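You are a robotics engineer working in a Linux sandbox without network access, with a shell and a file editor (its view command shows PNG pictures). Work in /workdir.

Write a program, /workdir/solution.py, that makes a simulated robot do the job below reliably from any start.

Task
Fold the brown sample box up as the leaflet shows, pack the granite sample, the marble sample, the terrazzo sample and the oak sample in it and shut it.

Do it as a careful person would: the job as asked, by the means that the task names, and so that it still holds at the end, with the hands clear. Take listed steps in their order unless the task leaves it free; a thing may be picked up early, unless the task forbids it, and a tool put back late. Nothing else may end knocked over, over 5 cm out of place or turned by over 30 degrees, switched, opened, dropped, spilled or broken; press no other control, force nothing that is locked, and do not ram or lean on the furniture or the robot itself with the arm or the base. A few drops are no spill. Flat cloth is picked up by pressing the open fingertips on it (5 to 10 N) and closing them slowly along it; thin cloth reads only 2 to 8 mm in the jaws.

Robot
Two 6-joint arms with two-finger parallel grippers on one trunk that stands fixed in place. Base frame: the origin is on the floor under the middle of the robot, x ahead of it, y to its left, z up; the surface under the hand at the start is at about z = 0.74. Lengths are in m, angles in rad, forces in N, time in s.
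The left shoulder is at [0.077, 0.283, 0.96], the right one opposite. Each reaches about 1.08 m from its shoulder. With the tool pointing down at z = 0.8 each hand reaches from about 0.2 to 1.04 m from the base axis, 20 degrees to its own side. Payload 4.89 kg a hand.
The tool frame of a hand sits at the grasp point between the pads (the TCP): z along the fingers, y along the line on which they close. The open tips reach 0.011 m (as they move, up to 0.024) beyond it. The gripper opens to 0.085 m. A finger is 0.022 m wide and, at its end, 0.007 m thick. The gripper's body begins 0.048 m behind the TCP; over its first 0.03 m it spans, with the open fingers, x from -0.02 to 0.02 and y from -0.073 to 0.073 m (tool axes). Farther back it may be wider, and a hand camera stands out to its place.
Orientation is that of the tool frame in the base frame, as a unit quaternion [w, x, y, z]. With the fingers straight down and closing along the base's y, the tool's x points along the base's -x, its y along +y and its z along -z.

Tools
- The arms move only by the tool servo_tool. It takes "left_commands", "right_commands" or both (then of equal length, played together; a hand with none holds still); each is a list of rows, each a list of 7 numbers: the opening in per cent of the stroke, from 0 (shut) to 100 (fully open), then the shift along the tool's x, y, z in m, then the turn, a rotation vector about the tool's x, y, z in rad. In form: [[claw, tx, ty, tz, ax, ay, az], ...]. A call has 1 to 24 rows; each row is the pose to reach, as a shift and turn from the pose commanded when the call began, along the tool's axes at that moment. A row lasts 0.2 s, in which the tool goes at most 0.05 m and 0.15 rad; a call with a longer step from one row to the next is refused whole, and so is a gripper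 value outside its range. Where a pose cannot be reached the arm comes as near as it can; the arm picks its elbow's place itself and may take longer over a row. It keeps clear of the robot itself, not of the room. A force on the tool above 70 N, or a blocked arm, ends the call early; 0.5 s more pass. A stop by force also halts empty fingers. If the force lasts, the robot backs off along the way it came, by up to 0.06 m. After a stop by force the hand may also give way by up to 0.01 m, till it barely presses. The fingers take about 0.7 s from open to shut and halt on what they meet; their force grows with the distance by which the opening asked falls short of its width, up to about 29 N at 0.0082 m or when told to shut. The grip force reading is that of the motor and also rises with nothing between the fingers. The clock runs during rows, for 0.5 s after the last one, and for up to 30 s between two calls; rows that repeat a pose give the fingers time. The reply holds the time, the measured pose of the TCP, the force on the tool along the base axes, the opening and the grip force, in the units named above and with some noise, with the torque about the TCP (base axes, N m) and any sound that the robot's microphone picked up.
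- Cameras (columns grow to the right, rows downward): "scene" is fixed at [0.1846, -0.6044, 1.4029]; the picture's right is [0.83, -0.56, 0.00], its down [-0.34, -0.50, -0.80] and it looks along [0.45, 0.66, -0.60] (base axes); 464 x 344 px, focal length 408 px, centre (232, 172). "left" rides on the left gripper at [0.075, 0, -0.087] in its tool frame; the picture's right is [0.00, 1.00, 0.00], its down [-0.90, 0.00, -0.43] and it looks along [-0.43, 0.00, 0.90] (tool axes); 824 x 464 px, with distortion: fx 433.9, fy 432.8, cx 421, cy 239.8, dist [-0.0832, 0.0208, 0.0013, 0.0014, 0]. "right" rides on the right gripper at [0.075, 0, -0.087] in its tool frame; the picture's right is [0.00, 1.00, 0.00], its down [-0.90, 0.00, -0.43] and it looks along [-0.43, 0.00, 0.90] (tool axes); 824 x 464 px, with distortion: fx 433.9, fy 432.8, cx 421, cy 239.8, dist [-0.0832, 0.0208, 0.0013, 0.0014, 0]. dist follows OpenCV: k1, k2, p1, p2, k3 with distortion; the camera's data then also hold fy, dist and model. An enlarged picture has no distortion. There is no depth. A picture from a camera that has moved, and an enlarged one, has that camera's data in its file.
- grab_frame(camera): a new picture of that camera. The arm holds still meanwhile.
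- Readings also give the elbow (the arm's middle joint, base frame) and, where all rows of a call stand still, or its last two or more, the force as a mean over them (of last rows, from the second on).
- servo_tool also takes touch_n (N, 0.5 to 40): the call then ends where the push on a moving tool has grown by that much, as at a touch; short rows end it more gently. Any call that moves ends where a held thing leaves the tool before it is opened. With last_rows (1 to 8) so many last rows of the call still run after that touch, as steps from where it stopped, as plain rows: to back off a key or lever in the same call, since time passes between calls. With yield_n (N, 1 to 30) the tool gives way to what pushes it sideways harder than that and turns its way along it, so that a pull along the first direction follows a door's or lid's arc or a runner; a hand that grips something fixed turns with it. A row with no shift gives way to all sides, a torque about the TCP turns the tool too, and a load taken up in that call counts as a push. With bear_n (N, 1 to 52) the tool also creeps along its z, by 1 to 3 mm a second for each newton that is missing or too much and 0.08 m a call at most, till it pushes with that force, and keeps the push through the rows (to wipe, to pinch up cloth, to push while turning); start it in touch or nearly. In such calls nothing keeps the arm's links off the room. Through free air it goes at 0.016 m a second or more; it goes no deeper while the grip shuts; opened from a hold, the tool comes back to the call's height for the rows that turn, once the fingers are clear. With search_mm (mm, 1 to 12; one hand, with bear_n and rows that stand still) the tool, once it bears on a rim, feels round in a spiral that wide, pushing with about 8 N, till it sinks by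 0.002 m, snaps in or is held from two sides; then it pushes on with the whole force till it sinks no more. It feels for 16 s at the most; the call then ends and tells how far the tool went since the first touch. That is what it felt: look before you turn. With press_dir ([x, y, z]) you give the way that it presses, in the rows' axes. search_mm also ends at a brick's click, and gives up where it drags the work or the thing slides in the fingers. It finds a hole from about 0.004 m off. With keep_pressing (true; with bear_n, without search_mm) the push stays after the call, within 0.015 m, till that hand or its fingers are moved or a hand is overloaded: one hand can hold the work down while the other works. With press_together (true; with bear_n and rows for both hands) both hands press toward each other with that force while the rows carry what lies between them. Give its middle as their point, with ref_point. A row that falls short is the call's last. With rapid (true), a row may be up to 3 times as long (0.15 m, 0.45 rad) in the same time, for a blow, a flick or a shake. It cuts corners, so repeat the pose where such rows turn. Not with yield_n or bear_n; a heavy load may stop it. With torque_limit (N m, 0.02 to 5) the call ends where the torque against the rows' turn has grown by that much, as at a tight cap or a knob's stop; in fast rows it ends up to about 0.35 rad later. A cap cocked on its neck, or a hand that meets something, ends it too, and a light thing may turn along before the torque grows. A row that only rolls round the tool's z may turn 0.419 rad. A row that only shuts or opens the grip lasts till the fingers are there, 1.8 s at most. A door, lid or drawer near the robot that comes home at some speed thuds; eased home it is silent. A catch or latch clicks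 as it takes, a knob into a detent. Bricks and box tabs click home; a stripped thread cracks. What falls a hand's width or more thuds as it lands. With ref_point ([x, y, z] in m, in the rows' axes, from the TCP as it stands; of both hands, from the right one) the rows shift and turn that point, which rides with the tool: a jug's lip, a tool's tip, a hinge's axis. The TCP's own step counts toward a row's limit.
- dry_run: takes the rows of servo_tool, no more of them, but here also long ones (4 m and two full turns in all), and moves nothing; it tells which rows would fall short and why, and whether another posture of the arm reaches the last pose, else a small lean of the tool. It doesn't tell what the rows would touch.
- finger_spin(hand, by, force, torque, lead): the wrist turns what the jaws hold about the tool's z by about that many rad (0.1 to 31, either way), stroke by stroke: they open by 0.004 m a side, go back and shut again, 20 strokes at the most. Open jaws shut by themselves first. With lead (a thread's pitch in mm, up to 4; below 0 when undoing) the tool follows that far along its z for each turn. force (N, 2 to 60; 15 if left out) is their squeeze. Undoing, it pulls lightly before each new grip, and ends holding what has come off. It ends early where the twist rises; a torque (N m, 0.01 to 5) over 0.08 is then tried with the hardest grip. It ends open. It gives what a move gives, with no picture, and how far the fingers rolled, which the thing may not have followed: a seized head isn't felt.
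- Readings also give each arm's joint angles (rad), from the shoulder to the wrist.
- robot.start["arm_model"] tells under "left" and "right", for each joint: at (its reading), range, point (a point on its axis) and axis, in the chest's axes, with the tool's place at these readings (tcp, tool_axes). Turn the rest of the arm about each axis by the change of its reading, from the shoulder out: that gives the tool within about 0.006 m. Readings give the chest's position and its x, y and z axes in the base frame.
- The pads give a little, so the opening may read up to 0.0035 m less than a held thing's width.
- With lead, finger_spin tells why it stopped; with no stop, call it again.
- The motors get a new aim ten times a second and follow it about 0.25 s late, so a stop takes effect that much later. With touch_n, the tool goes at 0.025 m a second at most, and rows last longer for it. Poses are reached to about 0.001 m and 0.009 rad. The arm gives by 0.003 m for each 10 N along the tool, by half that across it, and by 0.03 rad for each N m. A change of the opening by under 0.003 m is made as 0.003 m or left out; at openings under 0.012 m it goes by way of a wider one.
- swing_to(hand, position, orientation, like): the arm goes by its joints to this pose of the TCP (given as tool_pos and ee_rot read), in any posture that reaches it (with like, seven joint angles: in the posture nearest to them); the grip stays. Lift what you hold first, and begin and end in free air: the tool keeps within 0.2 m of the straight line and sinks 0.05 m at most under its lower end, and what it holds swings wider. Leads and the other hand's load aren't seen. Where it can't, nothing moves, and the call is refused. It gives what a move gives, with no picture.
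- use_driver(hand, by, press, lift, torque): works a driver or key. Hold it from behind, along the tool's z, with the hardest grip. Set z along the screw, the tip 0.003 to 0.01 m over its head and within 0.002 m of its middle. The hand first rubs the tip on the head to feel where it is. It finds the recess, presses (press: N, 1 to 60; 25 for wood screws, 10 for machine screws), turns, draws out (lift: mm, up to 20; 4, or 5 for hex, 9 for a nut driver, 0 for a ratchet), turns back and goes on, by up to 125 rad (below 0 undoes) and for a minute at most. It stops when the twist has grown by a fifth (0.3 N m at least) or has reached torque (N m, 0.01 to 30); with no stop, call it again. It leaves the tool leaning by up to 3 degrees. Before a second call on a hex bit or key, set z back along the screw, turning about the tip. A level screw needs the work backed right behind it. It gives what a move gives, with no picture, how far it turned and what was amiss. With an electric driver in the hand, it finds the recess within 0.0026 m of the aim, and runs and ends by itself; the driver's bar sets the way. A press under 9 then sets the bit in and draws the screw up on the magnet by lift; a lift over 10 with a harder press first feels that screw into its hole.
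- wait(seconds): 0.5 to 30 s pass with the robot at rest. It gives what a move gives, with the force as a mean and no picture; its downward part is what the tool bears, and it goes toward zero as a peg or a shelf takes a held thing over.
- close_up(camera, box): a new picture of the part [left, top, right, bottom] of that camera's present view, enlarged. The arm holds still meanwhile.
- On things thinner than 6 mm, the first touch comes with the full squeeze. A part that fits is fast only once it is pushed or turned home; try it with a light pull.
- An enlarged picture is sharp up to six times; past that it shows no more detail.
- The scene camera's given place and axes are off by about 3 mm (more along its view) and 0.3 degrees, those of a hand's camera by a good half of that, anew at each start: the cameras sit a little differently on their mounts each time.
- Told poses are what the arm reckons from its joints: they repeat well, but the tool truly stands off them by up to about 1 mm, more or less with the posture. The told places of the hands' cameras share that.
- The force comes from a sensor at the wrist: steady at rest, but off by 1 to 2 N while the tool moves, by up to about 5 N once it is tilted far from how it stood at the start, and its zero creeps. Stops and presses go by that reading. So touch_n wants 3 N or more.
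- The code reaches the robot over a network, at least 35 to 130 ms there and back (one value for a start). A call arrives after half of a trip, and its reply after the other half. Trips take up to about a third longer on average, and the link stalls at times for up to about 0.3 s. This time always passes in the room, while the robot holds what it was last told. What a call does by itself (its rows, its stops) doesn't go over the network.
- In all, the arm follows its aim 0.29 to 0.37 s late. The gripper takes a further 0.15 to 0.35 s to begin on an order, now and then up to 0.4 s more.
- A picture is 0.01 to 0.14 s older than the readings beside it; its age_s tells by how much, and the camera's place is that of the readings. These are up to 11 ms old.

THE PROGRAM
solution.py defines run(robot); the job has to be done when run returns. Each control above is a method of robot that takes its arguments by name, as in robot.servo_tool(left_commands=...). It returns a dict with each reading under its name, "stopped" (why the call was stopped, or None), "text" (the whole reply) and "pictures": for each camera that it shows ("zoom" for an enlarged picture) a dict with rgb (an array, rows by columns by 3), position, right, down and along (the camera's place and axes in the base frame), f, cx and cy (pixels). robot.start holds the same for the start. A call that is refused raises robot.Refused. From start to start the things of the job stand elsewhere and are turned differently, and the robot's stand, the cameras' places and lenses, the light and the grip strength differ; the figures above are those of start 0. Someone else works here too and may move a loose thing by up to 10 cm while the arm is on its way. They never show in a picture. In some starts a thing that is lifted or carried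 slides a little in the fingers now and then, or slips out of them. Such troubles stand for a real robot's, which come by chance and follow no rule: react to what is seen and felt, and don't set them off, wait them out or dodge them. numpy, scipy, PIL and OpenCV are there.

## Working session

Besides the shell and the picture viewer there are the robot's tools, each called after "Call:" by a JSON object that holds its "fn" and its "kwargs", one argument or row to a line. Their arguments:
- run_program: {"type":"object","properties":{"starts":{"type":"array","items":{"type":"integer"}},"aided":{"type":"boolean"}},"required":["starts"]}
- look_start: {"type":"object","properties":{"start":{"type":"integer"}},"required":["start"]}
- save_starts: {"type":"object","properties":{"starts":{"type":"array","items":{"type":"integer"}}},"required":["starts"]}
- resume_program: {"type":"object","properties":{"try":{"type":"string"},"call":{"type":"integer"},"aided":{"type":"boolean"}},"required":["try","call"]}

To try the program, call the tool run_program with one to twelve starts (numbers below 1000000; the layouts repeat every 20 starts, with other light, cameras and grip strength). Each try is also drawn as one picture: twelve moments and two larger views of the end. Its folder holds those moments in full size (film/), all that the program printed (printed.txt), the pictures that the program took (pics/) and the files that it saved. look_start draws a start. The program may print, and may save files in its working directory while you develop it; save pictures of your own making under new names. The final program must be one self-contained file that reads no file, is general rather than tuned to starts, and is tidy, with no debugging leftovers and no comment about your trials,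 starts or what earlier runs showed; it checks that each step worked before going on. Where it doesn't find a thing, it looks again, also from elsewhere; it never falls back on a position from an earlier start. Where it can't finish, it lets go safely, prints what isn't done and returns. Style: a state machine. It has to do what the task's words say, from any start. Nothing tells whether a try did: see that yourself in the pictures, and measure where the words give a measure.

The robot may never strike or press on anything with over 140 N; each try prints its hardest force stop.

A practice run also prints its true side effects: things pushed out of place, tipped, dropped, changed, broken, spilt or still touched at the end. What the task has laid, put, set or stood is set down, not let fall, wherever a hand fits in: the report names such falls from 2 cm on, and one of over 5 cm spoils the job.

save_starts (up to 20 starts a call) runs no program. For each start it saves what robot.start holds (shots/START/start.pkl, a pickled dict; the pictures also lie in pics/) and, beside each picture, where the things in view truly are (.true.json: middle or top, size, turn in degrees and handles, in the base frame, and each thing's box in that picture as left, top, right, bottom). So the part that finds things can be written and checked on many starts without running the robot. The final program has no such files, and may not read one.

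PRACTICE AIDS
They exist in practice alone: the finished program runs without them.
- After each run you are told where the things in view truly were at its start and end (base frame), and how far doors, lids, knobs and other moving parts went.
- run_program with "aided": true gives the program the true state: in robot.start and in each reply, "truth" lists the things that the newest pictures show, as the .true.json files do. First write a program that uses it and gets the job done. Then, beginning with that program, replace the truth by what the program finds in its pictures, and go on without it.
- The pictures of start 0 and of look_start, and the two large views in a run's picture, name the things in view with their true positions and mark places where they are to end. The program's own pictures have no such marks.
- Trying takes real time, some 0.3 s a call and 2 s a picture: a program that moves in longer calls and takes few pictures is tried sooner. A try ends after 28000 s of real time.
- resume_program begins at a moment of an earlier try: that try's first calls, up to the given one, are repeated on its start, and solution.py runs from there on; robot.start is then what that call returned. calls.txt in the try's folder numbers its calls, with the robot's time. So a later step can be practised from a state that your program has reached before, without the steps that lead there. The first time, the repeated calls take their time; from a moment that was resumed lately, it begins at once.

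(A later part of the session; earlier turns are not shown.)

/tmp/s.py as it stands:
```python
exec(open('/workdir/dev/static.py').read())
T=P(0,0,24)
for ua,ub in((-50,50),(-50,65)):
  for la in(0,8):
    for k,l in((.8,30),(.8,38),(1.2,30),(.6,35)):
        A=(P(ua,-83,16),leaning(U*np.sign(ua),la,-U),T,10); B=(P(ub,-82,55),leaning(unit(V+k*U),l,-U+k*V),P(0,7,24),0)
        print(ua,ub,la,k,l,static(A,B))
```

```bash
cd /workdir && wc -l src/* dev/*.py && cat src/a_base.py
```

```text
   242 src/a_base.py
   335 src/b_vision.py
   244 src/c_robot.py
   514 src/d_job.py
   202 src/e_job.py
   115 src/z_aid.py
    14 dev/build.py
    35 dev/col.py
    27 dev/e1.py
    28 dev/e2.py
    11 dev/e3.py
    25 dev/e4.py
     4 dev/e5.py
    21 dev/e6.py
     3 dev/e7.py
    19 dev/e8.py
     9 dev/ed.py
   109 dev/kin.py
    85 dev/lib0.py
   102 dev/lib1.py
    17 dev/looks.py
    19 dev/mock.py
    67 dev/mock2.py
    24 dev/ortho.py
     4 dev/pre.py
    29 dev/st.py
    65 dev/st1.py
    52 dev/st2.py
    33 dev/st3.py
    29 dev/st4.py
    16 dev/st5.py
    17 dev/static.py
    46 dev/vt.py
    30 dev/x1.py
  2592 total
"""Fold the sample box as the leaflet shows, pack the four samples in it and shut it.

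Lengths are in mm and angles in degrees; only Rig and View speak the robot's units.
The work is laid out in the box's own frame: u leads away from the robot, v toward the
lid and z up from the table. The "front" hand is the one on the side of the front wall,
the "rear" hand the one on the side of the lid.
"""
import re
from collections import Counter, namedtuple
from contextlib import suppress
from itertools import product

import cv2
import numpy as np
from scipy import ndimage
from scipy.spatial import cKDTree
from scipy.spatial.distance import cdist
from scipy.spatial.transform import Rotation

U, V, Z = np.eye(3)
TABLE = 740.0
NEAR, FAR = -1, 1


class Snag(Exception):
    """A step did not go as it should; the hands back off and it is tried again."""


def best(options, merit_of, enough):
    """The first option whose merit is enough, else the one with most; and that merit."""
    rated = []
    for option in options:
        rated.append((option, merit_of(option)))
        if rated[-1][1] >= enough:
            break
    return max(rated, key=lambda pair: pair[1])


# ------------------------------------------------------------------ geometry

def vec(*xs):
    return np.array(xs, float)


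def unit(v):
    return v / np.linalg.norm(v)


def sin(deg):
    return np.sin(np.radians(deg))


def cos(deg):
    return np.cos(np.radians(deg))


def swing(a, b, deg):
    """The direction a, turned by deg toward b."""
    return a * cos(deg) + b * sin(deg)


def turn(rotvec):
    """The matrix of a rotation vector in degrees."""
    return cv2.Rodrigues(np.radians(rotvec))[0]


def turn_between(a, b):
    """The rotation vector, in the axes a, that turns them into the axes b."""
    return np.degrees(Rotation.from_matrix(a.T @ b).as_rotvec())


Pose = namedtuple("Pose", "point axes gap")  # of a TCP in the base frame; gap None keeps the opening


def between(a, b, share):
    return Pose(a.point + (b.point - a.point) * share, a.axes @ turn(turn_between(a.axes, b.axes) * share), b.gap)


def interpolate(starts, ways, step, twist):
    """Cut the hands' ways, which run side by side, into steps of at most that length and turn."""
    now, steps = {hand: starts[hand] for hand in ways}, []
    for i in range(max(map(len, ways.values()))):
        goal = {hand: way[min(i, len(way) - 1)] for hand, way in ways.items()}
        goal = {hand: p if p.gap is not None else p._replace(gap=now[hand].gap) for hand, p in goal.items()}
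        count = max(max(np.linalg.norm(goal[h].point - now[h].point) / step,
                        np.linalg.norm(turn_between(now[h].axes, goal[h].axes)) / twist) for h in ways)
        count = max(1, int(np.ceil(count)))
        steps += [{h: between(now[h], goal[h], (j + 1) / count) for h in ways} for j in range(count)]
        now = goal
    return steps


def pointing(along, camera):
    """Tool axes with the fingers along a direction and the camera as near as may be to a side."""
    z = unit(along)
    x = unit(camera - z * (camera @ z))
    return np.c_[x, np.cross(z, x), z]


def leaning(toward, deg, camera):
    """Tool axes with the fingers down and the wrist leaning toward a side."""
    return pointing(-swing(Z, toward, deg), camera)


DOWN = pointing(-Z, -U)


def tip(gap=0):
    """The middle between the fingertips, in tool axes."""
    return vec(0, 0, np.interp(gap, [0, 20, 43, 60, 75, 85], [24, 24, 22, 19, 15, 11.5]))


def tip_edge(axes, toward):
    """The point of the shut fingertips that lies farthest in a direction, in tool axes."""
    x, y, _ = toward @ axes
    return tip() + vec(11 * np.sign(x) * (abs(x) > 0.02), 7 * np.sign(y) * (abs(y) > 0.02), 0)


# ------------------------------------------------------------------ the box

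CARD = 2.9
MID = CARD / 2
SIDE_U, WALL_V, EAR_V = 91.5, 86.5, 83.2
WALL, WALL_TOP, INNER_WALL = 49.1, 6.8, 47.7
LID, WING_U, FLAP = 163.1, 87.0, 41.0
RIM = WALL + CARD
SAMPLE = vec(48, 60, 20)
SAMPLE_NAMES = ["granite", "marble", "terrazzo", "oak"]
# Where the samples go, and which side of them the jaws span. The middle comes first, since
# the fingers need the room beside it; the upper layer is a reserve.
Slot = namedtuple("Slot", "u v width layer heading", defaults=(0, 0))
SLOTS = [Slot(0, 36, 48), Slot(0, -33, 48), Slot(53.5, 1.5, 60), Slot(-53.5, 1.5, 60), Slot(0, 36, 48, 1), Slot(0, -33, 48, 1)]
LEAFLET_LEAN = 33

Panel = namedtuple("Panel", "parent hinge outward outline")  # as it lies in the flat blank


def cut_blank():
    """The panels of the blank; those that come in pairs are named (kind, NEAR or FAR)."""
    def both_sides(half):
        return half + [(-u, v) for u, v in reversed(half)]

    panels = {
        "floor": (None, (0, 0), V, both_sides([(91.5, -86.5), (91.5, 86.5)])),
        "front": ("floor", (0, -86.5), -V, both_sides([(93, -86.5), (93, -135.5)])),
        "top": ("front", (0, -135.5), -V, both_sides([(88.7, -135.5), (88.7, -142.3)])),
        "inner": ("top", (0, -142.3), -V, both_sides([(88.7, -142.3), (86, -190)])),
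        "back": ("floor", (0, 86.5), V, both_sides([(91.7, 86.5), (91.7, 135.6)])),
        "lid": ("back", (0, 135.6), V, both_sides([(88, 135.6), (88, 298.7)])),
        "flap": ("lid", (0, 298.7), V, both_sides([(82, 298.7), (70.5, 339.5)])),
    }
    pairs = {
        "side": ("floor", (91.5, 0), U, [(91.5, -83.5), (139.2, -83.5), (139.2, 83.5), (91.5, 83.5)]),
        "front ear": ("side", (0, -83.2), -V,
                      [(94.5, -83.2), (139, -83.2), (139, -123.5), (129, -143.5), (94.5, -143.5)]),
        "back ear": ("side", (0, 83.2), V, [(94.5, 83.2), (139, 83.2), (139, 119.5), (129, 139.5), (94.5, 139.5)]),
        "tab": ("inner", (0, -190), -V, [(69, -190), (67, -193), (37, -193), (35, -190)]),
        "wing": ("lid", (87, 0), U,
                 [(87, 142), (94, 144), (102, 149), (111, 158), (119, 170), (128, 187), (128, 276), (87, 292)]),
    }
    blank = {name: Panel(parent, vec(*hinge, MID), outward, vec(*[(u, v, MID) for u, v in outline]))
             for name, (parent, hinge, outward, outline) in panels.items()}
    for (kind, (parent, hinge, outward, outline)), s in product(pairs.items(), (NEAR, FAR)):
        flip = vec(s, 1, 1)
        blank[kind, s] = Panel((parent, s) if parent in pairs else parent, vec(*hinge, MID) * flip, outward * flip,
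                               vec(*[(u, v, MID) for u, v in outline]) * flip)
    return blank


BLANK = cut_blank()
CREASES = [name for name in BLANK if name != "floor" and name[0] != "tab"]


class Place:
    """A frame on the table, mirrored if its sense is -1."""

    def __init__(self, x, y, heading, sense=1, height=0):
        self.x, self.y, self.heading, self.sense = x, y, heading, sense
        self.origin = vec(x, y, TABLE + height)
        self.axes = np.c_[swing(U, V, heading), sense * swing(V, -U, heading), Z]

    def to_base(self, points):
        return self.origin + points @ self.axes.T

    def from_base(self, points):
        return (points - self.origin) @ self.axes

    def pose(self, point, axes=DOWN, ref=tip(), gap=None):
        """The pose that puts the tool's point ref at a point of this frame."""
        return Pose(self.to_base(point - axes @ ref), self.axes @ axes * vec(1, self.sense, 1), gap)

    def where(self, pose, ref=tip()):
        """Where in this frame a pose puts the tool's point ref."""
        return self.from_base(pose.point + pose.axes @ (ref * vec(1, self.sense, 1)))


def fold_up(folds):
    """For each panel, the rotation and shift that take it from the flat blank to these fold angles."""
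    moves = {None: (np.eye(3), np.zeros(3))}
    for name, panel in BLANK.items():
        axes, shift = moves[panel.parent]
        fold = turn(vec(panel.outward[1], -panel.outward[0], 0) * folds.get(name, 0))
        moves[name] = axes @ fold, shift + axes @ (panel.hinge - fold @ panel.hinge)
    return moves


def lid_axes(back, lid):
    """The middle of the lid's hinge, the way along the lid and the normal on its inner face."""
    return vec(0, WALL_V, MID) + WALL * swing(V, Z, back), swing(V, Z, back + lid), swing(Z, -V, back + lid)


def on_panel(hinge, outward, inward, angle, reach):
    """The point of a panel's outer face at that reach from its hinge, when folded toward inward."""
    return hinge + reach * swing(outward, inward, angle) - MID * swing(inward, -outward, angle)


def box_solids(place, folds):
    """The corners of each panel, in the base frame."""
    moves = fold_up(folds)
    return [place.to_base(np.vstack([panel.outline - Z * MID, panel.outline + Z * MID]) @ moves[name][0].T + moves[name][1])
            for name, panel in BLANK.items()]


def sample_solids(place, depth=SAMPLE[2]):
    """The corners of a sample, from its top down to that depth."""
    return [place.to_base(np.array(list(product((-0.5, 0.5), (-0.5, 0.5), (1, 1 - depth / SAMPLE[2])))) * SAMPLE)]


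def box_points(place, folds, spacing=8):
    """Points that cover the box, in the base frame."""
    moves, points = fold_up(folds), []
    for name, panel in BLANK.items():
        low, high = panel.outline.min(0), panel.outline.max(0)
        grid = product(*(np.linspace(low[i], high[i], int((high[i] - low[i]) / spacing) + 2) for i in range(2)), [MID])
        points.append(np.array(list(grid)) @ moves[name][0].T + moves[name][1])
    return place.to_base(np.vstack(points))


def sample_points(place, level=1, share=1):
    """A grid of points across that share of a sample, at a level from its bottom (0) to its top (1)."""
    steps = np.linspace(-0.5, 0.5, 10) * share
    return place.to_base(np.array(list(product(steps, steps, [level]))) * SAMPLE)
```

```bash
cd /workdir && cat src/b_vision.py
```

```text
# ------------------------------------------------------------------ seeing

def pick(image, pixels):
    """The values of an image at a table of pixels; 0 outside it."""
    table = np.float32(pixels).reshape(-1, *pixels.shape[-2:])
    return cv2.remap(image, table, None, cv2.INTER_LINEAR).reshape(pixels.shape[:-1] + image.shape[2:])


def vote(value, width):
    """Evidence from -1 (surely not) to 1 (surely so)."""
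    return np.float32(np.clip(value / width, -1, 1))


class Camera:
    """What has been learnt of a hand's camera."""

    def __init__(self):
        self.offset = np.zeros(6)  # shift and turn on its mount
        self.cast, self.gain = None, 1.0


class View:
    """A picture freed of distortion, with the hues of its pixels.

    red is -0.25 on the green table and 0 on card and grey things; warm is 0.3 on card
    and 0 on the table and grey things; light is 0 on the table.
    """

    HUES = vec([0.9, 0.43], [-1.33, 0.47], [0.43, -0.9])

    def __init__(self, picture, camera, arms):
        self.camera = camera
        self.position = np.array(picture["position"]) * 1000
        self.axes = Rotation.from_matrix(np.array([picture[k] for k in ("right", "down", "along")]).T).as_matrix()
        f, cx, cy = (picture[k] for k in ("f", "cx", "cy"))
        self.focal, self.centre, self.shape = 0.94 * f, vec(cx, cy), picture["rgb"].shape[:2]
        lens = vec([f, 0, cx], [0, picture.get("fy", f), cy], [0, 0, 1])
        pinhole = vec([self.focal, 0, cx], [0, self.focal, cy], [0, 0, 1])
        source, _ = cv2.initUndistortRectifyMap(lens, picture.get("dist"), None, pinhole, self.shape[::-1], cv2.CV_32FC2)
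        light = np.log(cv2.GaussianBlur(np.float32(picture["rgb"]), (0, 0), 0.8) + 4)
        hue = np.float32(light @ self.HUES)
        if camera.cast is None:
            table = hue[..., 0] < np.percentile(hue[..., 0], (5, 90)).mean()
            camera.cast = np.float32([np.median(hue[~table, 0]), np.median(hue[table, 1])])
        self.red, self.warm = np.moveaxis(pick((hue - camera.cast) * camera.gain, source), 2, 0)
        self.light = pick(light[..., 1], source)
        self.clear = np.uint8(pick(np.ones(self.shape), source) > 0.999)
        for ball in arms:
            depth = (ball[:3] - self.position) @ self.axes[:, 2]
            if depth > ball[3] + 15:
                centre = tuple(map(int, self.project(ball[:3])))
                cv2.circle(self.clear, centre, int(self.focal * (1.15 * ball[3] + 1) / depth + 4), 0, -1)
        self.thing = vote(self.red + 0.095, 0.07) * self.clear
        self.light -= np.median(self.light[self.thing <= np.percentile(self.thing, 10)])
        lit = cv2.dilate(self.light, np.ones((5, 5))) > -0.75
        self.card = vote(self.warm - np.interp(self.light, [0, 0.3], [0.16, 0.12]), 0.07) * self.clear * (lit & (self.red < 0.09))

    def project(self, points):
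        shift, twist = np.split(self.camera.offset, 2)
        local = (points - self.position - self.axes @ shift) @ (self.axes @ turn(twist))
        return self.centre + self.focal * local[..., :2] / np.maximum(local[..., 2:], 10)

    def hulls(self, solids):
        """The pixels of the corners of convex solids, and for each solid the corners round its outline."""
        pixels, ends = self.project(np.vstack(solids)), np.cumsum([0] + [len(solid) for solid in solids])
        return pixels, [a + cv2.convexHull(np.float32(pixels[a:b]), returnPoints=False)[:, 0]
                        for a, b in zip(ends, ends[1:])]

    def cover(self, solids):
        """The mask of the pixels that solids cover."""
        pixels, hulls = self.hulls(solids)
        mask = np.zeros(self.shape, np.uint8)
        for hull in hulls:
            cv2.fillConvexPoly(mask, np.int32(pixels[hull] * 16), 1, shift=4)
        return mask

    def match(self, solids, layer, reach):
        """Look across the solids' outline for the layer's nearest edge, every few pixels.

        Gives a function that tells by how many pixels such solids miss the edges found,
        and the number of places where an edge should have shown.
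        """
        pixels, hulls = self.hulls(solids)
        marks = [(a, b, (i + 0.5) / count) for hull in hulls for a, b in zip(hull, np.roll(hull, -1))
                 for count in [min(80, int(np.linalg.norm(pixels[b] - pixels[a]) / 5))] for i in range(count)]
        a, b, share = (np.array(column) for column in zip(*marks or [(0, 1, 0)]))
        along = pixels[b] - pixels[a]
        spots = pixels[a] + along * share[:, None]
        normals = along[:, ::-1] * vec(1, -1) / (np.linalg.norm(along, axis=1, keepdims=True) + 1e-9)
        steps = np.arange(-reach - 3, reach + 4)
        across = spots[:, None] + normals[:, None] * steps[:, None]
        profile = pick(layer, across)
        due = ~pick(self.cover(solids), across)[:, reach + 5:reach + 9].any(1) & profile[:, [reach, reach + 6]].all(1)
        window = np.lib.stride_tricks.sliding_window_view(profile, 8, axis=1)
        edge = (window[..., 3] > 0) & (window[..., 4] <= 0) & (window[..., :3].mean(2) > 0.5) & (window[..., 5:].mean(2) < -0.5)
        offsets = np.where(edge, steps[3:-4] + window[..., 3] / (abs(window[..., 3] - window[..., 4]) + 1e-9), np.inf)
        offset = offsets[np.arange(len(spots)), np.abs(offsets).argmin(1)]
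        keep = due & np.isfinite(offset)
        a, b, share, normals = a[keep], b[keep], share[keep, None], normals[keep]
        found = spots[keep] + normals * offset[keep, None]

        def misses(moved):
            corners = self.project(np.vstack(moved))
            return ((corners[a] * (1 - share) + corners[b] * share - found) * normals).sum(1)

        return misses, due.sum()


def fit_outline(layers, solids_of, guess, spread, reaches=(14, 10, 7, 5, 3, 3)):
    """Adjust values, within about their spread, till the outline of their solids lies on the edges in the views.

    Gives the values and, for each view, at how many places the outline fits and at how many it should.
    """
    change = np.zeros(len(guess))
    for reach in reaches:
        matches = [view.match(solids_of(guess + change * spread), layer, reach) for view, layer in layers.items()]

        def misses(at):
            solids = solids_of(guess + at * spread)
            return np.concatenate([miss(solids) for miss, _ in matches])

        now = misses(change)
        slopes = np.array([misses(change + 0.01 * e) - now for e in np.eye(len(guess))]) / 0.01
        weights = 0.15 / (1 + (now / (0.35 * reach)) ** 2)
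        change -= np.linalg.solve(slopes * weights @ slopes.T + np.eye(len(guess)), slopes @ (weights * now) + change)
    solids = solids_of(guess + change * spread)
    return guess + change * spread, np.array([((np.abs(miss(solids)) < 2.2).sum(), due) for miss, due in matches])


class Sight:
    """What is known of the box, the samples and the leaflet behind them."""

    def __init__(self, rig):
        self.rig = rig
        self.cameras = {hand: Camera() for hand in rig.hands}
        self.box = None
        self.folds = dict.fromkeys(CREASES, 0)
        self.loose, self.packed = {}, {}  # the samples' names, by their places and by their slots
        self.leaflet = np.zeros((0, 3))

    def take(self, hand):
        picture = self.rig.robot.grab_frame(camera=hand.name)["pictures"][hand.name]
        other, = (h for h in self.rig.hands if h is not hand)
        arms = np.vstack([placed(gripper_balls(hand.gap), hand.pose.axes, hand.pose.point),
                          other.arm.balls(other.joints, other.pose)])
        return View(picture, self.cameras[hand], arms)

    # ---- the box

    def search_box(self, views, centre, span, step, turns):
        """The place, on a grid and with one of these (heading, sense), where the box covers most card."""
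        steps = np.arange(-span, span + 1, step)
        grid = np.array([(centre[0] + x, centre[1] + y, 0) for x, y in product(steps, steps)])
        layers = {view: cv2.blur(view.card, (step // 2 + 1,) * 2) for view in views}
        found = []
        for heading, sense in turns:
            points = grid[:, None] + box_points(Place(0, 0, heading, sense), self.folds, 35)
            scores = sum(pick(layer, view.project(points)).sum(1) for view, layer in layers.items())
            found.append((scores.max(), *grid[scores.argmax(), :2], heading, sense))
        return Place(*max(found)[1:])

    def relocate(self, views, span, twist):
        for span, step, twist, pace in ((span, 15, twist, 7), (16, 4, 6, 1.5)):
            turns = [(self.box.heading + t, self.box.sense) for t in np.arange(-twist, twist + 1, pace)]
            self.box = self.search_box(views, self.box.origin, span, step, turns)

    def scan_folds(self, views, panels):
        """Try each of these folds at all angles, alone and against the next, for the box that covers most card."""
        def score(folds):
            solids = box_solids(self.box, folds)
            covered = sum((view.card[::3, ::3] * view.cover(solids)[::3, ::3]).sum() for view in views)
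            return covered - sum(min(abs(folds[name] - expected[name]), 40) for name in panels)

        expected = dict(self.folds)
        for _, name in product(range(2), panels):
            children = [child for child in panels if BLANK[child].parent == name]
            trials = [self.folds]
            for angle, against in product(range(0, 100, 6), [[]] + [children] * bool(children)):
                bent = {child: np.clip(self.folds[child] + self.folds[name] - angle, 0, 105) for child in against}
                trials.append({**self.folds, name: angle, **bent})
            self.folds = max(trials, key=score)

    def fit_box(self, views, panels=(), cameras=()):
        """Measure the box's place, these folds and the mounts of these cameras; tell how well each view fits."""
        def solids_of(values):
            for camera, offset in zip(cameras, values[3 + len(CREASES):].reshape(-1, 6)):
                camera.offset = offset
            return box_solids(Place(*values[:3], self.box.sense), dict(zip(CREASES, values[3:])))

        guess = np.r_[self.box.x, self.box.y, self.box.heading, [self.folds[n] for n in CREASES], np.zeros(6 * len(cameras))]
        slack = [8 if name in panels else 3 if self.folds[name] > 5 else 0.5 for name in CREASES]
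        spread = np.r_[10, 10, 4, slack, [1.2, 1.2, 1.6, 0.15, 0.15, 0.15] * len(cameras)]
        values, counts = fit_outline({view: view.card for view in views}, solids_of, guess, spread)
        self.box = Place(*values[:3], self.box.sense)
        self.folds.update({name: angle for name, angle in zip(CREASES, values[3:]) if name in panels})
        return (counts[:, 0] + 1) / (counts[:, 1] + 8)

    def find_blank(self, views):
        """Find the flat blank, whichever way round it lies; tell whether it was found."""
        found = []
        for sense in (1, -1):
            self.box = self.search_box(views, (560, 0), 300, 20, product(range(-90, 91, 9), [sense]))
            self.relocate(views, 15, 7)
            found.append((self.fit_box(views), self.box))
        fit, self.box = max(found, key=lambda trial: trial[0].sum())
        return fit.max() > 0.6

    def calibrate(self, views):
        """True the cameras' mounts and colours on the flat blank; tell whether all views agree."""
        if self.fit_box(views, cameras=list(self.cameras.values())).min() < 0.6:
            return False
        for camera in self.cameras.values():
            card = [view.warm[view.cover(box_solids(self.box, self.folds)) & view.clear > 0]
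                    for view in views if view.camera is camera]
            camera.gain *= 0.28 / float(np.median(np.concatenate(card)))
        return True

    def follow(self, views, panels):
        """Measure the box anew, wherever near it has got to; tell whether it was found."""
        box, folds = self.box, self.folds
        for span in (0, 135):
            self.box, self.folds = box, dict(folds)
            if span:
                self.relocate(views, span, 42)
            self.fit_box(views)
            self.scan_folds(views, panels)
            if self.fit_box(views, panels).mean() > 0.65:
                return True
        self.box, self.folds = box, folds
        return False

    # ---- the samples and the leaflet

    def in_slot(self, slot):
        x, y, _ = self.box.to_base(vec(slot.u, slot.v, 0))
        return Place(x, y, self.box.heading + slot.heading, height=CARD + slot.layer * SAMPLE[2])

    def sample_layers(self, views):
        """Where each view shows something that is neither the table nor the box."""
        layers = {}
        for view in views:
            box = cv2.dilate(view.cover(box_solids(self.box, self.folds)), np.ones((9, 9)))
            odd = np.maximum.reduce([0.14 - view.warm, view.red - 0.1, view.warm + view.red - 0.42])
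            layers[view] = np.minimum(view.thing, np.where(box, vote(odd, 0.05), 1)) * view.clear
        return layers

    @staticmethod
    def chart(layers, points):
        """The mean of what the views tell of these points."""
        told = np.array([pick(layer, view.project(points)) for view, layer in layers.items()])
        return told.sum(0) / np.maximum(1, np.abs(told).sum(0))

    def fit_sample(self, layers, spot):
        """The place of a sample near a spot, and how well it stands out in the best view, up to 1."""
        height = CARD if np.abs(self.box.from_base(spot)[:2]).max() < WALL_V else 0

        def solids_of(values):  # polished sides mirror the table, so not all of their depth may show
            return sample_solids(Place(*values[:3], height=height), np.clip(values[3], 1, SAMPLE[2]))

        def contrast(place):
            shown = []
            for view, layer in layers.items():
                pixels, (hull,) = view.hulls(sample_solids(place))
                ring = np.linspace(pixels[hull], pixels[np.roll(hull, 1)], 8, endpoint=False).reshape(-1, 2)
                ring += 0.16 * (ring - pixels.mean(0))
                top = view.project(sample_points(place, share=0.9))
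                shown.append((np.sign(pick(layer, top)).mean() - np.sign(pick(layer, ring)).mean()) / 2)
            return np.mean(shown) / 10 + max(shown) * 0.9

        def fitted(x, y, heading):
            values, _ = fit_outline(layers, solids_of, vec(x, y, heading, 14), vec(10, 10, 25, 4), (24, 14, 8, 5, 3))
            return Place(*values[:3], height=height)

        rough, _ = best([fitted(*spot[:2], heading) for heading in range(0, 180, 30)], contrast, enough=1)
        place = fitted(rough.x, rough.y, rough.heading)
        return place, contrast(place)

    @staticmethod
    def name_sample(view, place):
        pixels = view.project(sample_points(place, share=0.7))
        red, warm = np.median(pick(view.red, pixels)), np.median(pick(view.warm, pixels))
        if red + warm < 0.13:
            return "granite" if pick(view.light, pixels).std() > 0.11 else "marble"
        return "oak" if warm > 3 * red else "terrazzo"

    def spot_samples(self, views):
        """Forget the samples that are seen to be gone, and note those that show in these views."""
        layers = self.sample_layers(views)
        raised = [solid for solid in box_solids(self.box, self.folds) if solid[:, 2].max() > TABLE + 15]
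        unhidden = {view: layer * (1 - view.cover(raised)) if raised else layer for view, layer in layers.items()}

        def gone(place):
            return self.chart(unhidden, sample_points(place, share=0.7)).mean() < -0.5

        self.loose = {place: name for place, name in self.loose.items() if not gone(place)}
        self.packed = {slot: name for slot, name in self.packed.items() if not gone(self.in_slot(slot))}
        for (view, layer), slot in product(layers.items(), self.packed):
            layer[view.cover(sample_solids(self.in_slot(slot))) > 0] = -1
        grid = np.dstack(np.meshgrid(np.arange(200, 1050, 4), np.arange(-680, 680, 4), [TABLE + 12], indexing="ij"))
        radius = np.hypot(*np.mgrid[-14:15, -14:15]) * 4
        disc, ring = radius < 23, abs(radius - 50) < 5
        score = cv2.filter2D(self.chart(layers, grid), -1, disc / disc.sum() - ring / ring.sum())
        while score.max() > 1.1:
            spot = grid[np.unravel_index(score.argmax(), score.shape)]
            score[np.linalg.norm(grid - spot, axis=2) < 45] = 0
            patch = sample_points(Place(*spot[:2], 0), 0.6)
            showing = sorted(views, key=lambda view: -pick(layers[view], view.project(patch)).mean())
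            place, contrast = self.fit_sample({view: layers[view] for view in showing[:3]}, spot)
            if contrast > 0.78:
                self.loose = {p: name for p, name in self.loose.items() if np.linalg.norm(p.origin - place.origin) > 40}
                self.loose[place] = self.name_sample(showing[0], place)

    def find_leaflet(self, views):
        """Find the line where the table gives way to the leaflet, and stand its leaning sheet on that."""
        layers = self.sample_layers(views)
        grid = np.dstack(np.meshgrid(np.arange(500, 1020, 3), np.arange(-600, 600, 3), [TABLE], indexing="ij"))
        before, on, behind = (self.chart(layers, grid + shift * U) for shift in (-5, 0, 90))
        foot = grid[(before < -0.5) & (on > 0) & (behind > -0.3)]
        normals = np.array([swing(U, V, angle) for angle in np.arange(-45, 45, 0.5)])
        depths = foot @ normals.T
        support = (np.abs(depths[:, None] - depths[None, ::5]) < 3).sum(0)
        if support.max(initial=0) < 50:
            return
        point, way = np.unravel_index(support.argmax(), support.shape)
        line = foot[::5][point] + np.outer(np.arange(-450, 451, 6), np.cross(Z, normals[way]))
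        stretch, _ = ndimage.label(self.chart(layers, line + 12 * normals[way]) > -0.6)
        line = line[ndimage.binary_dilation(stretch == stretch[len(line) // 2], iterations=2)]
        self.leaflet = np.vstack([line + rise * swing(Z, normals[way], LEAFLET_LEAN) for rise in range(0, 320, 8)])

    def obstacles(self, but=None, with_box=False):
        """A tree of the points that the arms have to keep clear of."""
        points = [self.leaflet] + [sample_points(place, level) for place in self.loose if place is not but for level in (0.3, 1)]
        if with_box:
            points += [box_points(self.box, self.folds)] + [sample_points(self.in_slot(slot)) for slot in self.packed]
        return cKDTree(np.vstack(points))
```

```bash
cd /workdir && cat src/c_robot.py src/z_aid.py dev/build.py
```

```text
# ------------------------------------------------------------------ the arms

def gripper_balls(gap):
    """Balls (x, y, z, radius) in tool axes that cover the gripper and its camera."""
    half, end = gap / 2, tip(gap)[2]
    balls = [(0, 0, -68, 20), (0, 0, -92, 39), (0, 0, -120, 39)]
    for s in (-1, 1):
        balls += [(0, 22 * s, -70, 20), (82, 12 * s, -97, 20), (55, 12 * s, -110, 12), (-38, 12 * s, -95, 14)]
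        for x in (-1, 1):
            balls += [(7.5 * x, s * (half + 3.5), end - d, 3.5) for d in (3.5, 12, 22, 32)]
            balls += [(7 * x, s * (half + y), end - d, 7.5) for d, y in ((13, 6), (25, 11), (37, 17), (48, 23))]
            knuckle = np.linspace((s * (half + 22), end - 48), (s * (52 + 0.27 * half), -66), 4)[1:]
            balls += [(10 * x, y, z, 10) for y, z in knuckle]
    return np.array(balls, float)


def placed(balls, axes, shift):
    return np.c_[balls[:, :3] @ axes.T + shift, balls[:, 3]]


class Arm:
    """The kinematics of one arm, to weigh moves before they are made. Joint angles are in rad."""

    JOINTS = [0, 1, 3, 4, 5, 6]

    def __init__(self, model, chest):
        self.home = np.array(model["at"])[self.JOINTS]
        self.low, self.high = np.array(model["range"])[self.JOINTS].T
        self.pivots = (np.array(model["point"])[self.JOINTS] + chest) * 1000
        self.spindles = np.array([unit(a) for a in np.array(model["axis"], float)[self.JOINTS]])
        self.tcp = (np.array(model["tcp"]) + chest) * 1000
        self.tool = Rotation.from_matrix(np.array(model["tool_axes"]).T).as_matrix()

        def tube(a, b, radius, count):
            return np.c_[np.linspace(a, b, count), np.full(count, radius)]

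        _, shoulder, elbow, first, second, _ = self.pivots
        third = self.tcp - 242 * self.tool[:, 2]
        across, onward = unit(second - first), unit(third - second)
        self.links = [
            (1, tube(shoulder, elbow + 131 * across, 60, 8)),
            (2, tube(elbow, elbow + 131 * across, 58, 3)),
            (2, tube(elbow, first, 45, 9)),
            (2, tube(first - 20 * across, first + 50 * across, 42, 3)),
            (3, tube(second, second - 60 * across, 40, 2)),
            (3, tube(second - 25 * onward, second + 50 * onward, 42, 4)),
            (4, tube(third - 25 * self.tool[:, 2], third + 90 * self.tool[:, 2], 42, 6)),
        ]

    def chain(self, joints):
        """The rotation and shift of each link from where it is in the model."""
        axes, shift, moves = np.eye(3), np.zeros(3), []
        turns = Rotation.from_rotvec(self.spindles * (joints - self.home)[:, None]).as_matrix()
        for pivot, joint in zip(self.pivots, turns):
            axes, shift = axes @ joint, shift + axes @ (pivot - joint @ pivot)
            moves.append((axes, shift))
        return moves

    def solve(self, pose, joints):
        """The joint angles next to the given ones that reach a pose, or None."""
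        for _ in range(15):
            moves = self.chain(joints)
            point, axes = moves[-1][0] @ self.tcp + moves[-1][1], moves[-1][0] @ self.tool
            error = np.r_[pose.point - point, 300 * axes @ np.radians(turn_between(axes, pose.axes))]
            if np.abs(error).max() < 1:
                return joints
            spindles = np.array([r @ a for (r, _), a in zip(moves, self.spindles)])
            pivots = np.array([r @ p + t for (r, t), p in zip(moves, self.pivots)])
            jacobian = np.c_[np.cross(spindles, point - pivots), 300 * spindles].T
            change = np.linalg.solve(jacobian.T @ jacobian + 10 * np.eye(6), jacobian.T @ error)
            joints = np.clip(joints + np.clip(change, -0.3, 0.3), self.low, self.high)
        return None

    def slack(self, joints):
        """How far the joints are from their limits, from a stretched elbow and from a straight wrist."""
        limits = np.degrees(np.minimum(joints - self.low, self.high - joints))
        return min(limits.min(), limits[2] - 8, np.degrees(np.arcsin(abs(np.sin(joints[4])))) - 12)

    def balls(self, joints, pose):
        moves = self.chain(joints)
        return np.vstack([placed(balls, *moves[link]) for link, balls in self.links]
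                         + [placed(gripper_balls(pose.gap), pose.axes, pose.point)])


class Hand:
    """One hand: its readings, the pose that it was last told, and moves of it alone."""

    def __init__(self, rig, name):
        self.rig, self.name = rig, name
        self.arm = Arm(rig.robot.start["arm_model"][name], np.array(rig.robot.start["chest position"]))
        self.aim = self.pose
        self.zero = np.zeros(3)

    def reading(self, name):
        return np.array(self.rig.readings[f"{self.name}_{name}"], float)

    @property
    def gap(self):
        return float(self.reading("finger_gap")) * 1000

    @property
    def pose(self):
        axes = Rotation.from_quat(np.roll(self.reading("ee_rot"), -1)).as_matrix()
        return Pose(self.reading("tool_pos") * 1000, axes, self.gap)

    @property
    def joints(self):
        return self.reading("joint angles")[Arm.JOINTS]

    @property
    def force(self):
        return self.reading("contact_force") - self.zero

    def take_aim(self):
        """Count the next moves from where the hand really is."""
        self.aim = self.pose._replace(gap=self.aim.gap)

    def tare(self):
        """With the hand at rest and free, count moves and forces from here."""
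        self.take_aim()
        self.zero = self.reading("contact_force")

    def shifted(self, shift, gap=None):
        return Pose(self.aim.point + shift, self.aim.axes, gap)

    def reaches(self, *way):
        joints = self.joints
        for step in interpolate({self: self.aim}, {self: way}, 100, 25):
            joints = self.arm.solve(step[self], joints)
            if joints is None:
                return False
        return True

    def move(self, *way, **how):
        return self.rig.move({self: way}, **how)

    def set_gap(self, gap):
        self.move(self.shifted(0, gap), dwell=3)

    def approach(self, *way):
        """Go slowly where nothing should be in the way."""
        if self.move(*way, step=10, touch=10):
            raise Snag(f"the {self.name} hand met something in its way")
        self.tare()

    def bear(self, push, tolerance=2.5, alone=False):
        """Press with that force (if alone, with none across it); tell whether it was reached."""
        heed = np.eye(3) if alone else np.outer(unit(push), unit(push))
        for _ in range(5):
            missing = heed @ (push + self.force)
            if np.abs(missing).max() < tolerance:
                return True
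            self.move(self.shifted(np.clip(0.36 * missing, -6, 6)), step=4, dwell=1)
        return np.abs(heed @ (push + self.force)).max() < 2 * tolerance

    def ease_off(self):
        """Take the push off without sliding."""
        self.move(self.pose._replace(gap=None), step=5)


class Rig:
    """Both hands, moved along ways of poses."""

    ROWS = 24

    def __init__(self, robot):
        self.robot = robot
        self.readings = robot.start
        self.clicked = False
        self.left, self.right = self.hands = [Hand(self, "left"), Hand(self, "right")]

    def move(self, ways, step=45, twist=8, dwell=0, touch=None, carrying=False):
        """Move the hands along their ways together; tell whether a touch ended the move."""
        steps = interpolate({hand: hand.aim for hand in ways}, ways, step, twist)
        steps += steps[-1:] * dwell
        while steps:
            count = min(self.ROWS, int(140 / twist)) if self.turns_far(steps) else self.ROWS
            batch = steps[:count]
            orders = {f"{hand.name}_commands": [self.row(hand.aim, s[hand]) for s in batch] for hand in ways}
            if touch:
                orders["touch_n"] = touch
            try:
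                self.note(self.robot.servo_tool(**orders))
            except self.robot.Refused as refusal:
                raise Snag(refusal) from refusal
            for hand in ways:
                hand.aim = batch[-1][hand]
            why = self.readings["stopped"]
            if why:
                row = re.search(r"row (\d+)", why)
                rest = {hand: [s.get(hand, hand.aim) for s in steps[int(row[1]) - 1 if row else 0:]] for hand in self.hands}
                for hand in self.hands:
                    hand.take_aim()
                if "held thing" in why and not carrying:  # only springy card that gave way
                    return self.move(rest, step, twist, 0, touch)
                if touch and not re.search("held thing|limit|block", why):
                    return True
                raise Snag(why)
            steps = steps[count:]
        return False

    def turns_far(self, steps):
        return any(np.linalg.norm(turn_between(hand.aim.axes, pose.axes)) > 140
                   for step in steps[:self.ROWS] for hand, pose in step.items())

    @staticmethod
    def row(start, pose):
        shift = (pose.point - start.point) @ start.axes / 1000
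        rotvec = np.radians(turn_between(start.axes, pose.axes))
        return [float(x) for x in (np.clip(pose.gap / 0.85, 0, 100), *shift, *rotvec)]

    def wait(self, seconds):
        self.note(self.robot.wait(seconds=seconds))

    def note(self, readings):
        self.readings = readings
        self.clicked |= "click" in readings["text"]

    def margin(self, ways, obstacles, load=None, starts=None):
        """The least room that the hands' ways leave: in mm to obstacles and the other arm, in degrees in the joints.

        load holds the balls, in tool axes, of what the moving hand carries.
        """
        poses = {hand: hand.aim for hand in self.hands}
        joints = {hand: hand.joints for hand in self.hands}
        least = np.inf
        for moving, weigh in ([(starts, False)] if starts else []) + [(ways, True)]:
            for step in interpolate(poses, moving, 30 if weigh else 150, 15 if weigh else 30):
                poses.update(step)
                for hand, pose in step.items():
                    joints[hand] = hand.arm.solve(pose, joints[hand])
                    if joints[hand] is None:
                        return -np.inf
                if not weigh:
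                    continue
                balls = {hand: hand.arm.balls(joints[hand], poses[hand]) for hand in self.hands}
                a, b = balls.values()
                least = min(least, (cdist(a[:, :3], b[:, :3]) - a[:, 3:] - b[:, 3]).min() - 12)
                for hand, pose in step.items():
                    own = balls[hand] if load is None else np.vstack([balls[hand], placed(load, pose.axes, pose.point)])
                    least = min(least, hand.arm.slack(joints[hand]), (obstacles.query(own[:, :3])[0] - own[:, 3]).min())
        return least




# ================= development only: truth-fed sight and logging
import json, pickle, builtins, inspect
LOG=open('log.txt','w')
def print(*a): LOG.write(' '.join(map(str,a))+'\n'); LOG.flush()
np.set_printoptions(precision=1,suppress=True,linewidth=200)
SHORT={'right side':'Rs','left side':'Ls','right front ear':'Rfe','left front ear':'Lfe','right back ear':'Rbe','left back ear':'Lbe','front wall':'F','wall top':'T','inner wall':'I','back wall':'B','lid':'Lid','lid flap':'Fl','right lid wing':'Rw','left lid wing':'Lw'}
BX='brown sample box'
class Spy:
    def __init__(s,r):
        s.r=r; s.start=r.start; s.Refused=r.Refused; s.T={}; s.last={}; s.n=0; s.job=None; s.note(r.start)
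        if 'left_tool_pos' not in s.start or 'arm_model' not in s.start:
            s.start={**START0,**s.start,**r.wait(seconds=.5)}
    def note(s,r):
        if 'truth' in r: s.T={t['name']:t for t in r['truth']}; s.last.update(s.T)
    def angles(s): return ' '.join('%s=%.0f'%(k,s.T[BX+' '+n]['now']) for n,k in SHORT.items() if BX+' '+n in s.T and abs(s.T[BX+' '+n]['now'])>=1.5)
    def __getattr__(s,name):
        f=getattr(s.r,name)
        def call(**kw):
            r=f(**kw); s.reply=r; s.n+=1; s.note(r); j=s.job
            if j is not None and name!='grab_frame' and j.sight.box is not None:
                fr=[x for x in inspect.stack(0)[1:8] if x.function not in('move','call','wait')]
                o='%d t%.0f %s'%(s.n,r['t'],'<'.join(x.function for x in fr[:2] if x.function!='run'))
                for k,h in(('A',j.front),('B',j.rear)):
                    p=j.box.from_base(np.array(r[h.name+'_tool_pos'])*1000+Rotation.from_quat(np.roll(r[h.name+'_ee_rot'],-1)).apply([0,0,24]))
                    if p[2]<225:
                        g=r[h.name+'_finger_gap']*1000
                        o+=' %s(%.0f %.0f %.0f)F(%.0f %.0f %.0f)'%(k,*p,*((np.array(r[h.name+'_contact_force'])-h.zero)@j.box.axes))+('g%.1f'%g if g>1 else '')
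                b=s.T.get(BX)
                o+=' '+s.angles()+(' |%.0f %.0f'%tuple(j.box.from_base(np.array(b['centre'])*1000)[:2])+(' tilt%s'%b['tilt'] if b['tilt'] else '') if b else '')
                extra=[l for l in r['text'].split('\n') if l and not l.startswith(('t:','left_','right_','chest','left joints','right joints','stops so far')) and 'as much as was asked' not in l]
                print(o+(' !'+str(extra) if extra else ''))
            return r
        return call
def true_place(T):
    b=T[BX]; C=np.array(b['centre'][:2]); th=np.radians(b['yaw']); num=den=0
    for n in ('lid flap','lid','inner wall','wall top','back wall','front wall'):
        t=T.get(BX+' '+n)
        if t and 'pivot' in t:
            d=np.array(t['pivot'][:2])-C; e=-(d[0]*np.cos(th)+d[1]*np.sin(th)); v=-d[0]*np.sin(th)+d[1]*np.cos(th); num+=e*v; den+=v*v
    if den>0.03: th+=np.clip(num/den,-.009,.009)
    th=np.degrees(th)
    return Place(*C*1000,th,1) if abs(th)<90 else Place(*C*1000,(th+360)%360-180,-1)
def true_folds(T,sense):
    o={}
    for name in CREASES:
        if isinstance(name,tuple): n=('right ' if name[1]*sense>0 else 'left ')+{'wing':'lid wing'}.get(name[0],name[0])
        else: n={'front':'front wall','top':'wall top','inner':'inner wall','back':'back wall','lid':'lid','flap':'lid flap'}[name]
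        if BX+' '+n in T: o[name]=T[BX+' '+n]['now']
    return o
LEAF={0:(.268,.812,-.168,.828),1:(.14,.748,-.26,.852),2:(.12,.92,-.308,.968),3:(.22,.84,-.24,.852),4:(.2,.72,-.252,.78),5:(.268,.972,-.16,.94),6:(.28,.892,-.14,.828),7:(.12,.892,-.32,.9),8:(.24,.78,-.172,.84),9:(.28,.772,-.148,.772),10:(.42,.744,-.04,.672),11:(.188,.896,-.248,.904),12:(.24,.924,-.2,.916),13:(.08,.712,-.34,.736),14:(.08,.892,-.332,.856),15:(.32,.856,-.12,.936),16:(.18,.784,-.24,.744),17:(.06,.868,-.372,.948),18:(.3,.884,-.14,.884),19:(.22,.816,-.188,.764)}
WHERE=[(.505,.07),(.496,.032),(.639,.069),(.555,.065),(.533,-.074),(.66,.067),(.562,.185),(.631,-.108),(.556,.039),(.498,.097),(.533,.113),(.602,-.043),(.617,.083),(.445,-.104),(.559,-.06),(.665,.019),(.535,-.033),(.63,.003),(.617,.007),(.548,-.14)]
RealSight=Sight
def sn(n): return n[0].replace('front ear','fe').replace('back ear','be')[:2]+'NF'[n[1]>0] if isinstance(n,tuple) else n[:2]
class Sight(RealSight):
    k=0
    def take(s,hand):
        v=RealSight.take(s,hand); spy=s.rig.robot; o,=(h for h in s.rig.hands if h is not hand); pic=spy.reply['pictures'][hand.name]
        v.raw=dict(pic={**pic,'rgb':cv2.imencode('.png',pic['rgb'],[cv2.IMWRITE_PNG_COMPRESSION,1])[1].tobytes()},hand=hand.name,pose=tuple(hand.pose),truth=spy.T,arms=np.vstack([placed(gripper_balls(hand.gap),hand.pose.axes,hand.pose.point),o.arm.balls(o.joints,o.pose)]))
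        return v
    def save(s,kind,views,**kw):
        s.k+=1; b=s.box and (s.box.x,s.box.y,s.box.heading,s.box.sense)
        pickle.dump(dict(kind=kind,views=[v.raw for v in views],box=b,folds=dict(s.folds),by=inspect.stack(0)[3].function,**kw),open('look%03d.pkl'%s.k,'wb'))
    def fit_box(s,*a,**k): q=RealSight.fit_box(s,*a,**k); s.q.append(q); return q
    def tell(s,kind,views,ok,panels=()):
        T={}; [T.update(v.raw['truth']) for v in views]; f={}; o='  see%03d %s%s q%s%s'%(s.k,kind,'' if ok else ' LOST',np.int32(s.q[-1]*100),' RELOC' if len(s.q)>2 and kind!='survey' else '')
        o+=' box(%.0f %.0f %.1f)'%(s.box.x,s.box.y,s.box.heading)
        if BX in T:
            b=true_place(T); f=true_folds(T,b.sense); e=np.r_[b.from_base(s.box.origin)[:2],s.box.heading-b.heading]; o+=' e%s'%e+(' BAD' if np.abs(e*(1,1,2)).max()>2.5 else '')
        print(o,' '.join('%s=%.0f'%(sn(n),s.folds[n])+('(%+.0f)'%(s.folds[n]-f[n])+' BAD'*int(abs(s.folds[n]-f[n])>6) if n in f else '') for n in panels)); return ok
    def find_blank(s,views): s.q=[]; s.save('survey',views); return s.tell('survey',views,RealSight.find_blank(s,views))
    def calibrate(s,views): s.q=[]; s.save('calibrate',views); return s.tell('calibrate',views,RealSight.calibrate(s,views))
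    def follow(s,views,panels): s.q=[]; s.save('follow',views,panels=list(panels)); return s.tell(inspect.stack(0)[2].function,views,RealSight.follow(s,views,panels),panels)
    def spot_samples(s,views):
        by=inspect.stack(0)[1].function
        if by in('find_samples','take_sample'): s.save('spot',views)
        old={(n,round(p.x/12),round(p.y/12)) for p,n in s.loose.items()}; was=dict(s.loose),len(s.packed); RealSight.spot_samples(s,views)
        if by!='look' or len(was[0])!=len(s.loose) or was[1]!=len(s.packed) or any(min(np.linalg.norm(p.origin-q.origin) for q in was[0])>8 for p in s.loose):
            T=s.rig.robot.last; o='  spot %s:'%by
            for p,n in s.loose.items():
                t=T.get(n+' sample'); o+=' %s(%.0f %.0f %.0f)'%(n[0],p.x,p.y,p.heading)+('e(%.0f %.0f %.0f)'%(p.x-t['centre'][0]*1000,p.y-t['centre'][1]*1000,(p.heading-t['yaw']+90)%180-90) if t else '')
            print(o,'packed',''.join(n[0] for n in s.packed.values()))
RESUME=None; STOP=None
def run(robot):
    spy=Spy(robot); job=Job(spy); spy.job=job
    if STOP: setattr(job,STOP,lambda: None)
    if RESUME:
        for h in job.rig.hands: h.aim=h.aim._replace(gap=0 if h.gap<6 else h.gap)
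        spy.grab_frame(camera='scene'); T=spy.T; S=job.sight; S.box=true_place(T); S.folds.update(true_folds(T,S.box.sense))
        for c,d in zip(S.cameras.values(),CAMS): c.offset,c.cast,c.gain=np.array(d[0]),np.float32(d[1]),d[2]
        S.leaflet=np.array(LEAFPTS)
        for n in SAMPLE_NAMES:
            t=T.get(n+' sample')
            if t:
                p=Place(t['centre'][0]*1000,t['centre'][1]*1000,t['yaw']); q=S.box.from_base(p.origin)[:2]
                if np.abs(q).max()<90: S.packed[min(SLOTS[:4],key=lambda k:np.hypot(*(q-k[:2])))]=n
                else: S.loose[p]=n
        def survey(): return getattr(job,RESUME)
        job.survey=survey
    bo=job.back_off; cnt=[0]; lk=job.look; seen=Counter()
    class Quit(Exception): pass
    def back_off():
        bo(); cnt[0]+=1
        if cnt[0]>=MAXSNAG: raise Quit
    def look(*a,**k):
        lk(*a,**k); f=inspect.stack(0)[1].function
        if 'hands' not in k and len(a)<2:
            seen[f]+=1
            if seen[f]>{'raise_sides':3,'pack':5}.get(f,2)+EXTRA: raise Quit
    job.back_off=back_off; job.look=look
    try: job.run()
    except Quit: print('QUIT')
    builtins.print('snags',cnt[0],'end t',job.rig.readings['t'],spy.angles())
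MAXSNAG=3; EXTRA=1
"""build.py dev|final [stop=STATE] [resume=STATE run=034_start6] [extra=file]"""
import sys,pickle,numpy as np
mode=sys.argv[1]; o=dict(a.split('=') for a in sys.argv[2:])
parts=['a_base','b_vision','c_robot','d_job','e_job']+['z_aid']*(mode=='dev')
s='\n\n\n'.join(open('/workdir/src/%s.py'%p).read().strip('\n') for p in parts).replace('\n\n\n    # ---- packing','\n\n    # ---- packing')+'\n'
if 'stop' in o: s+='STOP=%r\n'%o['stop']
if 'resume' in o:
    sys.path.insert(0,'/workdir/dev'); import vt
    n=int(o['run'].split('start')[1]); st=pickle.load(open('/workdir/shots/%d/start.pkl'%(n if n<40 else n%20),'rb'))
    S=vt.Sight(vt.R); a,b=[[vt.mk(S,v) for v in vt.looks.load('runs/%s/look%03d.pkl'%(o['run'],k))['views']] for k in(1,2)]; S.find_blank(a); S.calibrate(b); S.find_leaflet(a+b)
    def pl(x): return {k:pl(v) for k,v in x.items()} if isinstance(x,dict) else np.array(x).tolist()
    s+='RESUME=%r; START0=%r\nCAMS=%r\nLEAFPTS=%r\n'%(o['resume'],pl({k:st[k] for k in('arm_model','chest position')}),[[pl(c.offset),pl(c.cast),c.gain] for c in S.cameras.values()],pl(np.int32(S.leaflet)))
if 'extra' in o: s+=open(o['extra']).read()
open('/workdir/solution.py','w').write(s); compile(s,'solution.py','exec')
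```

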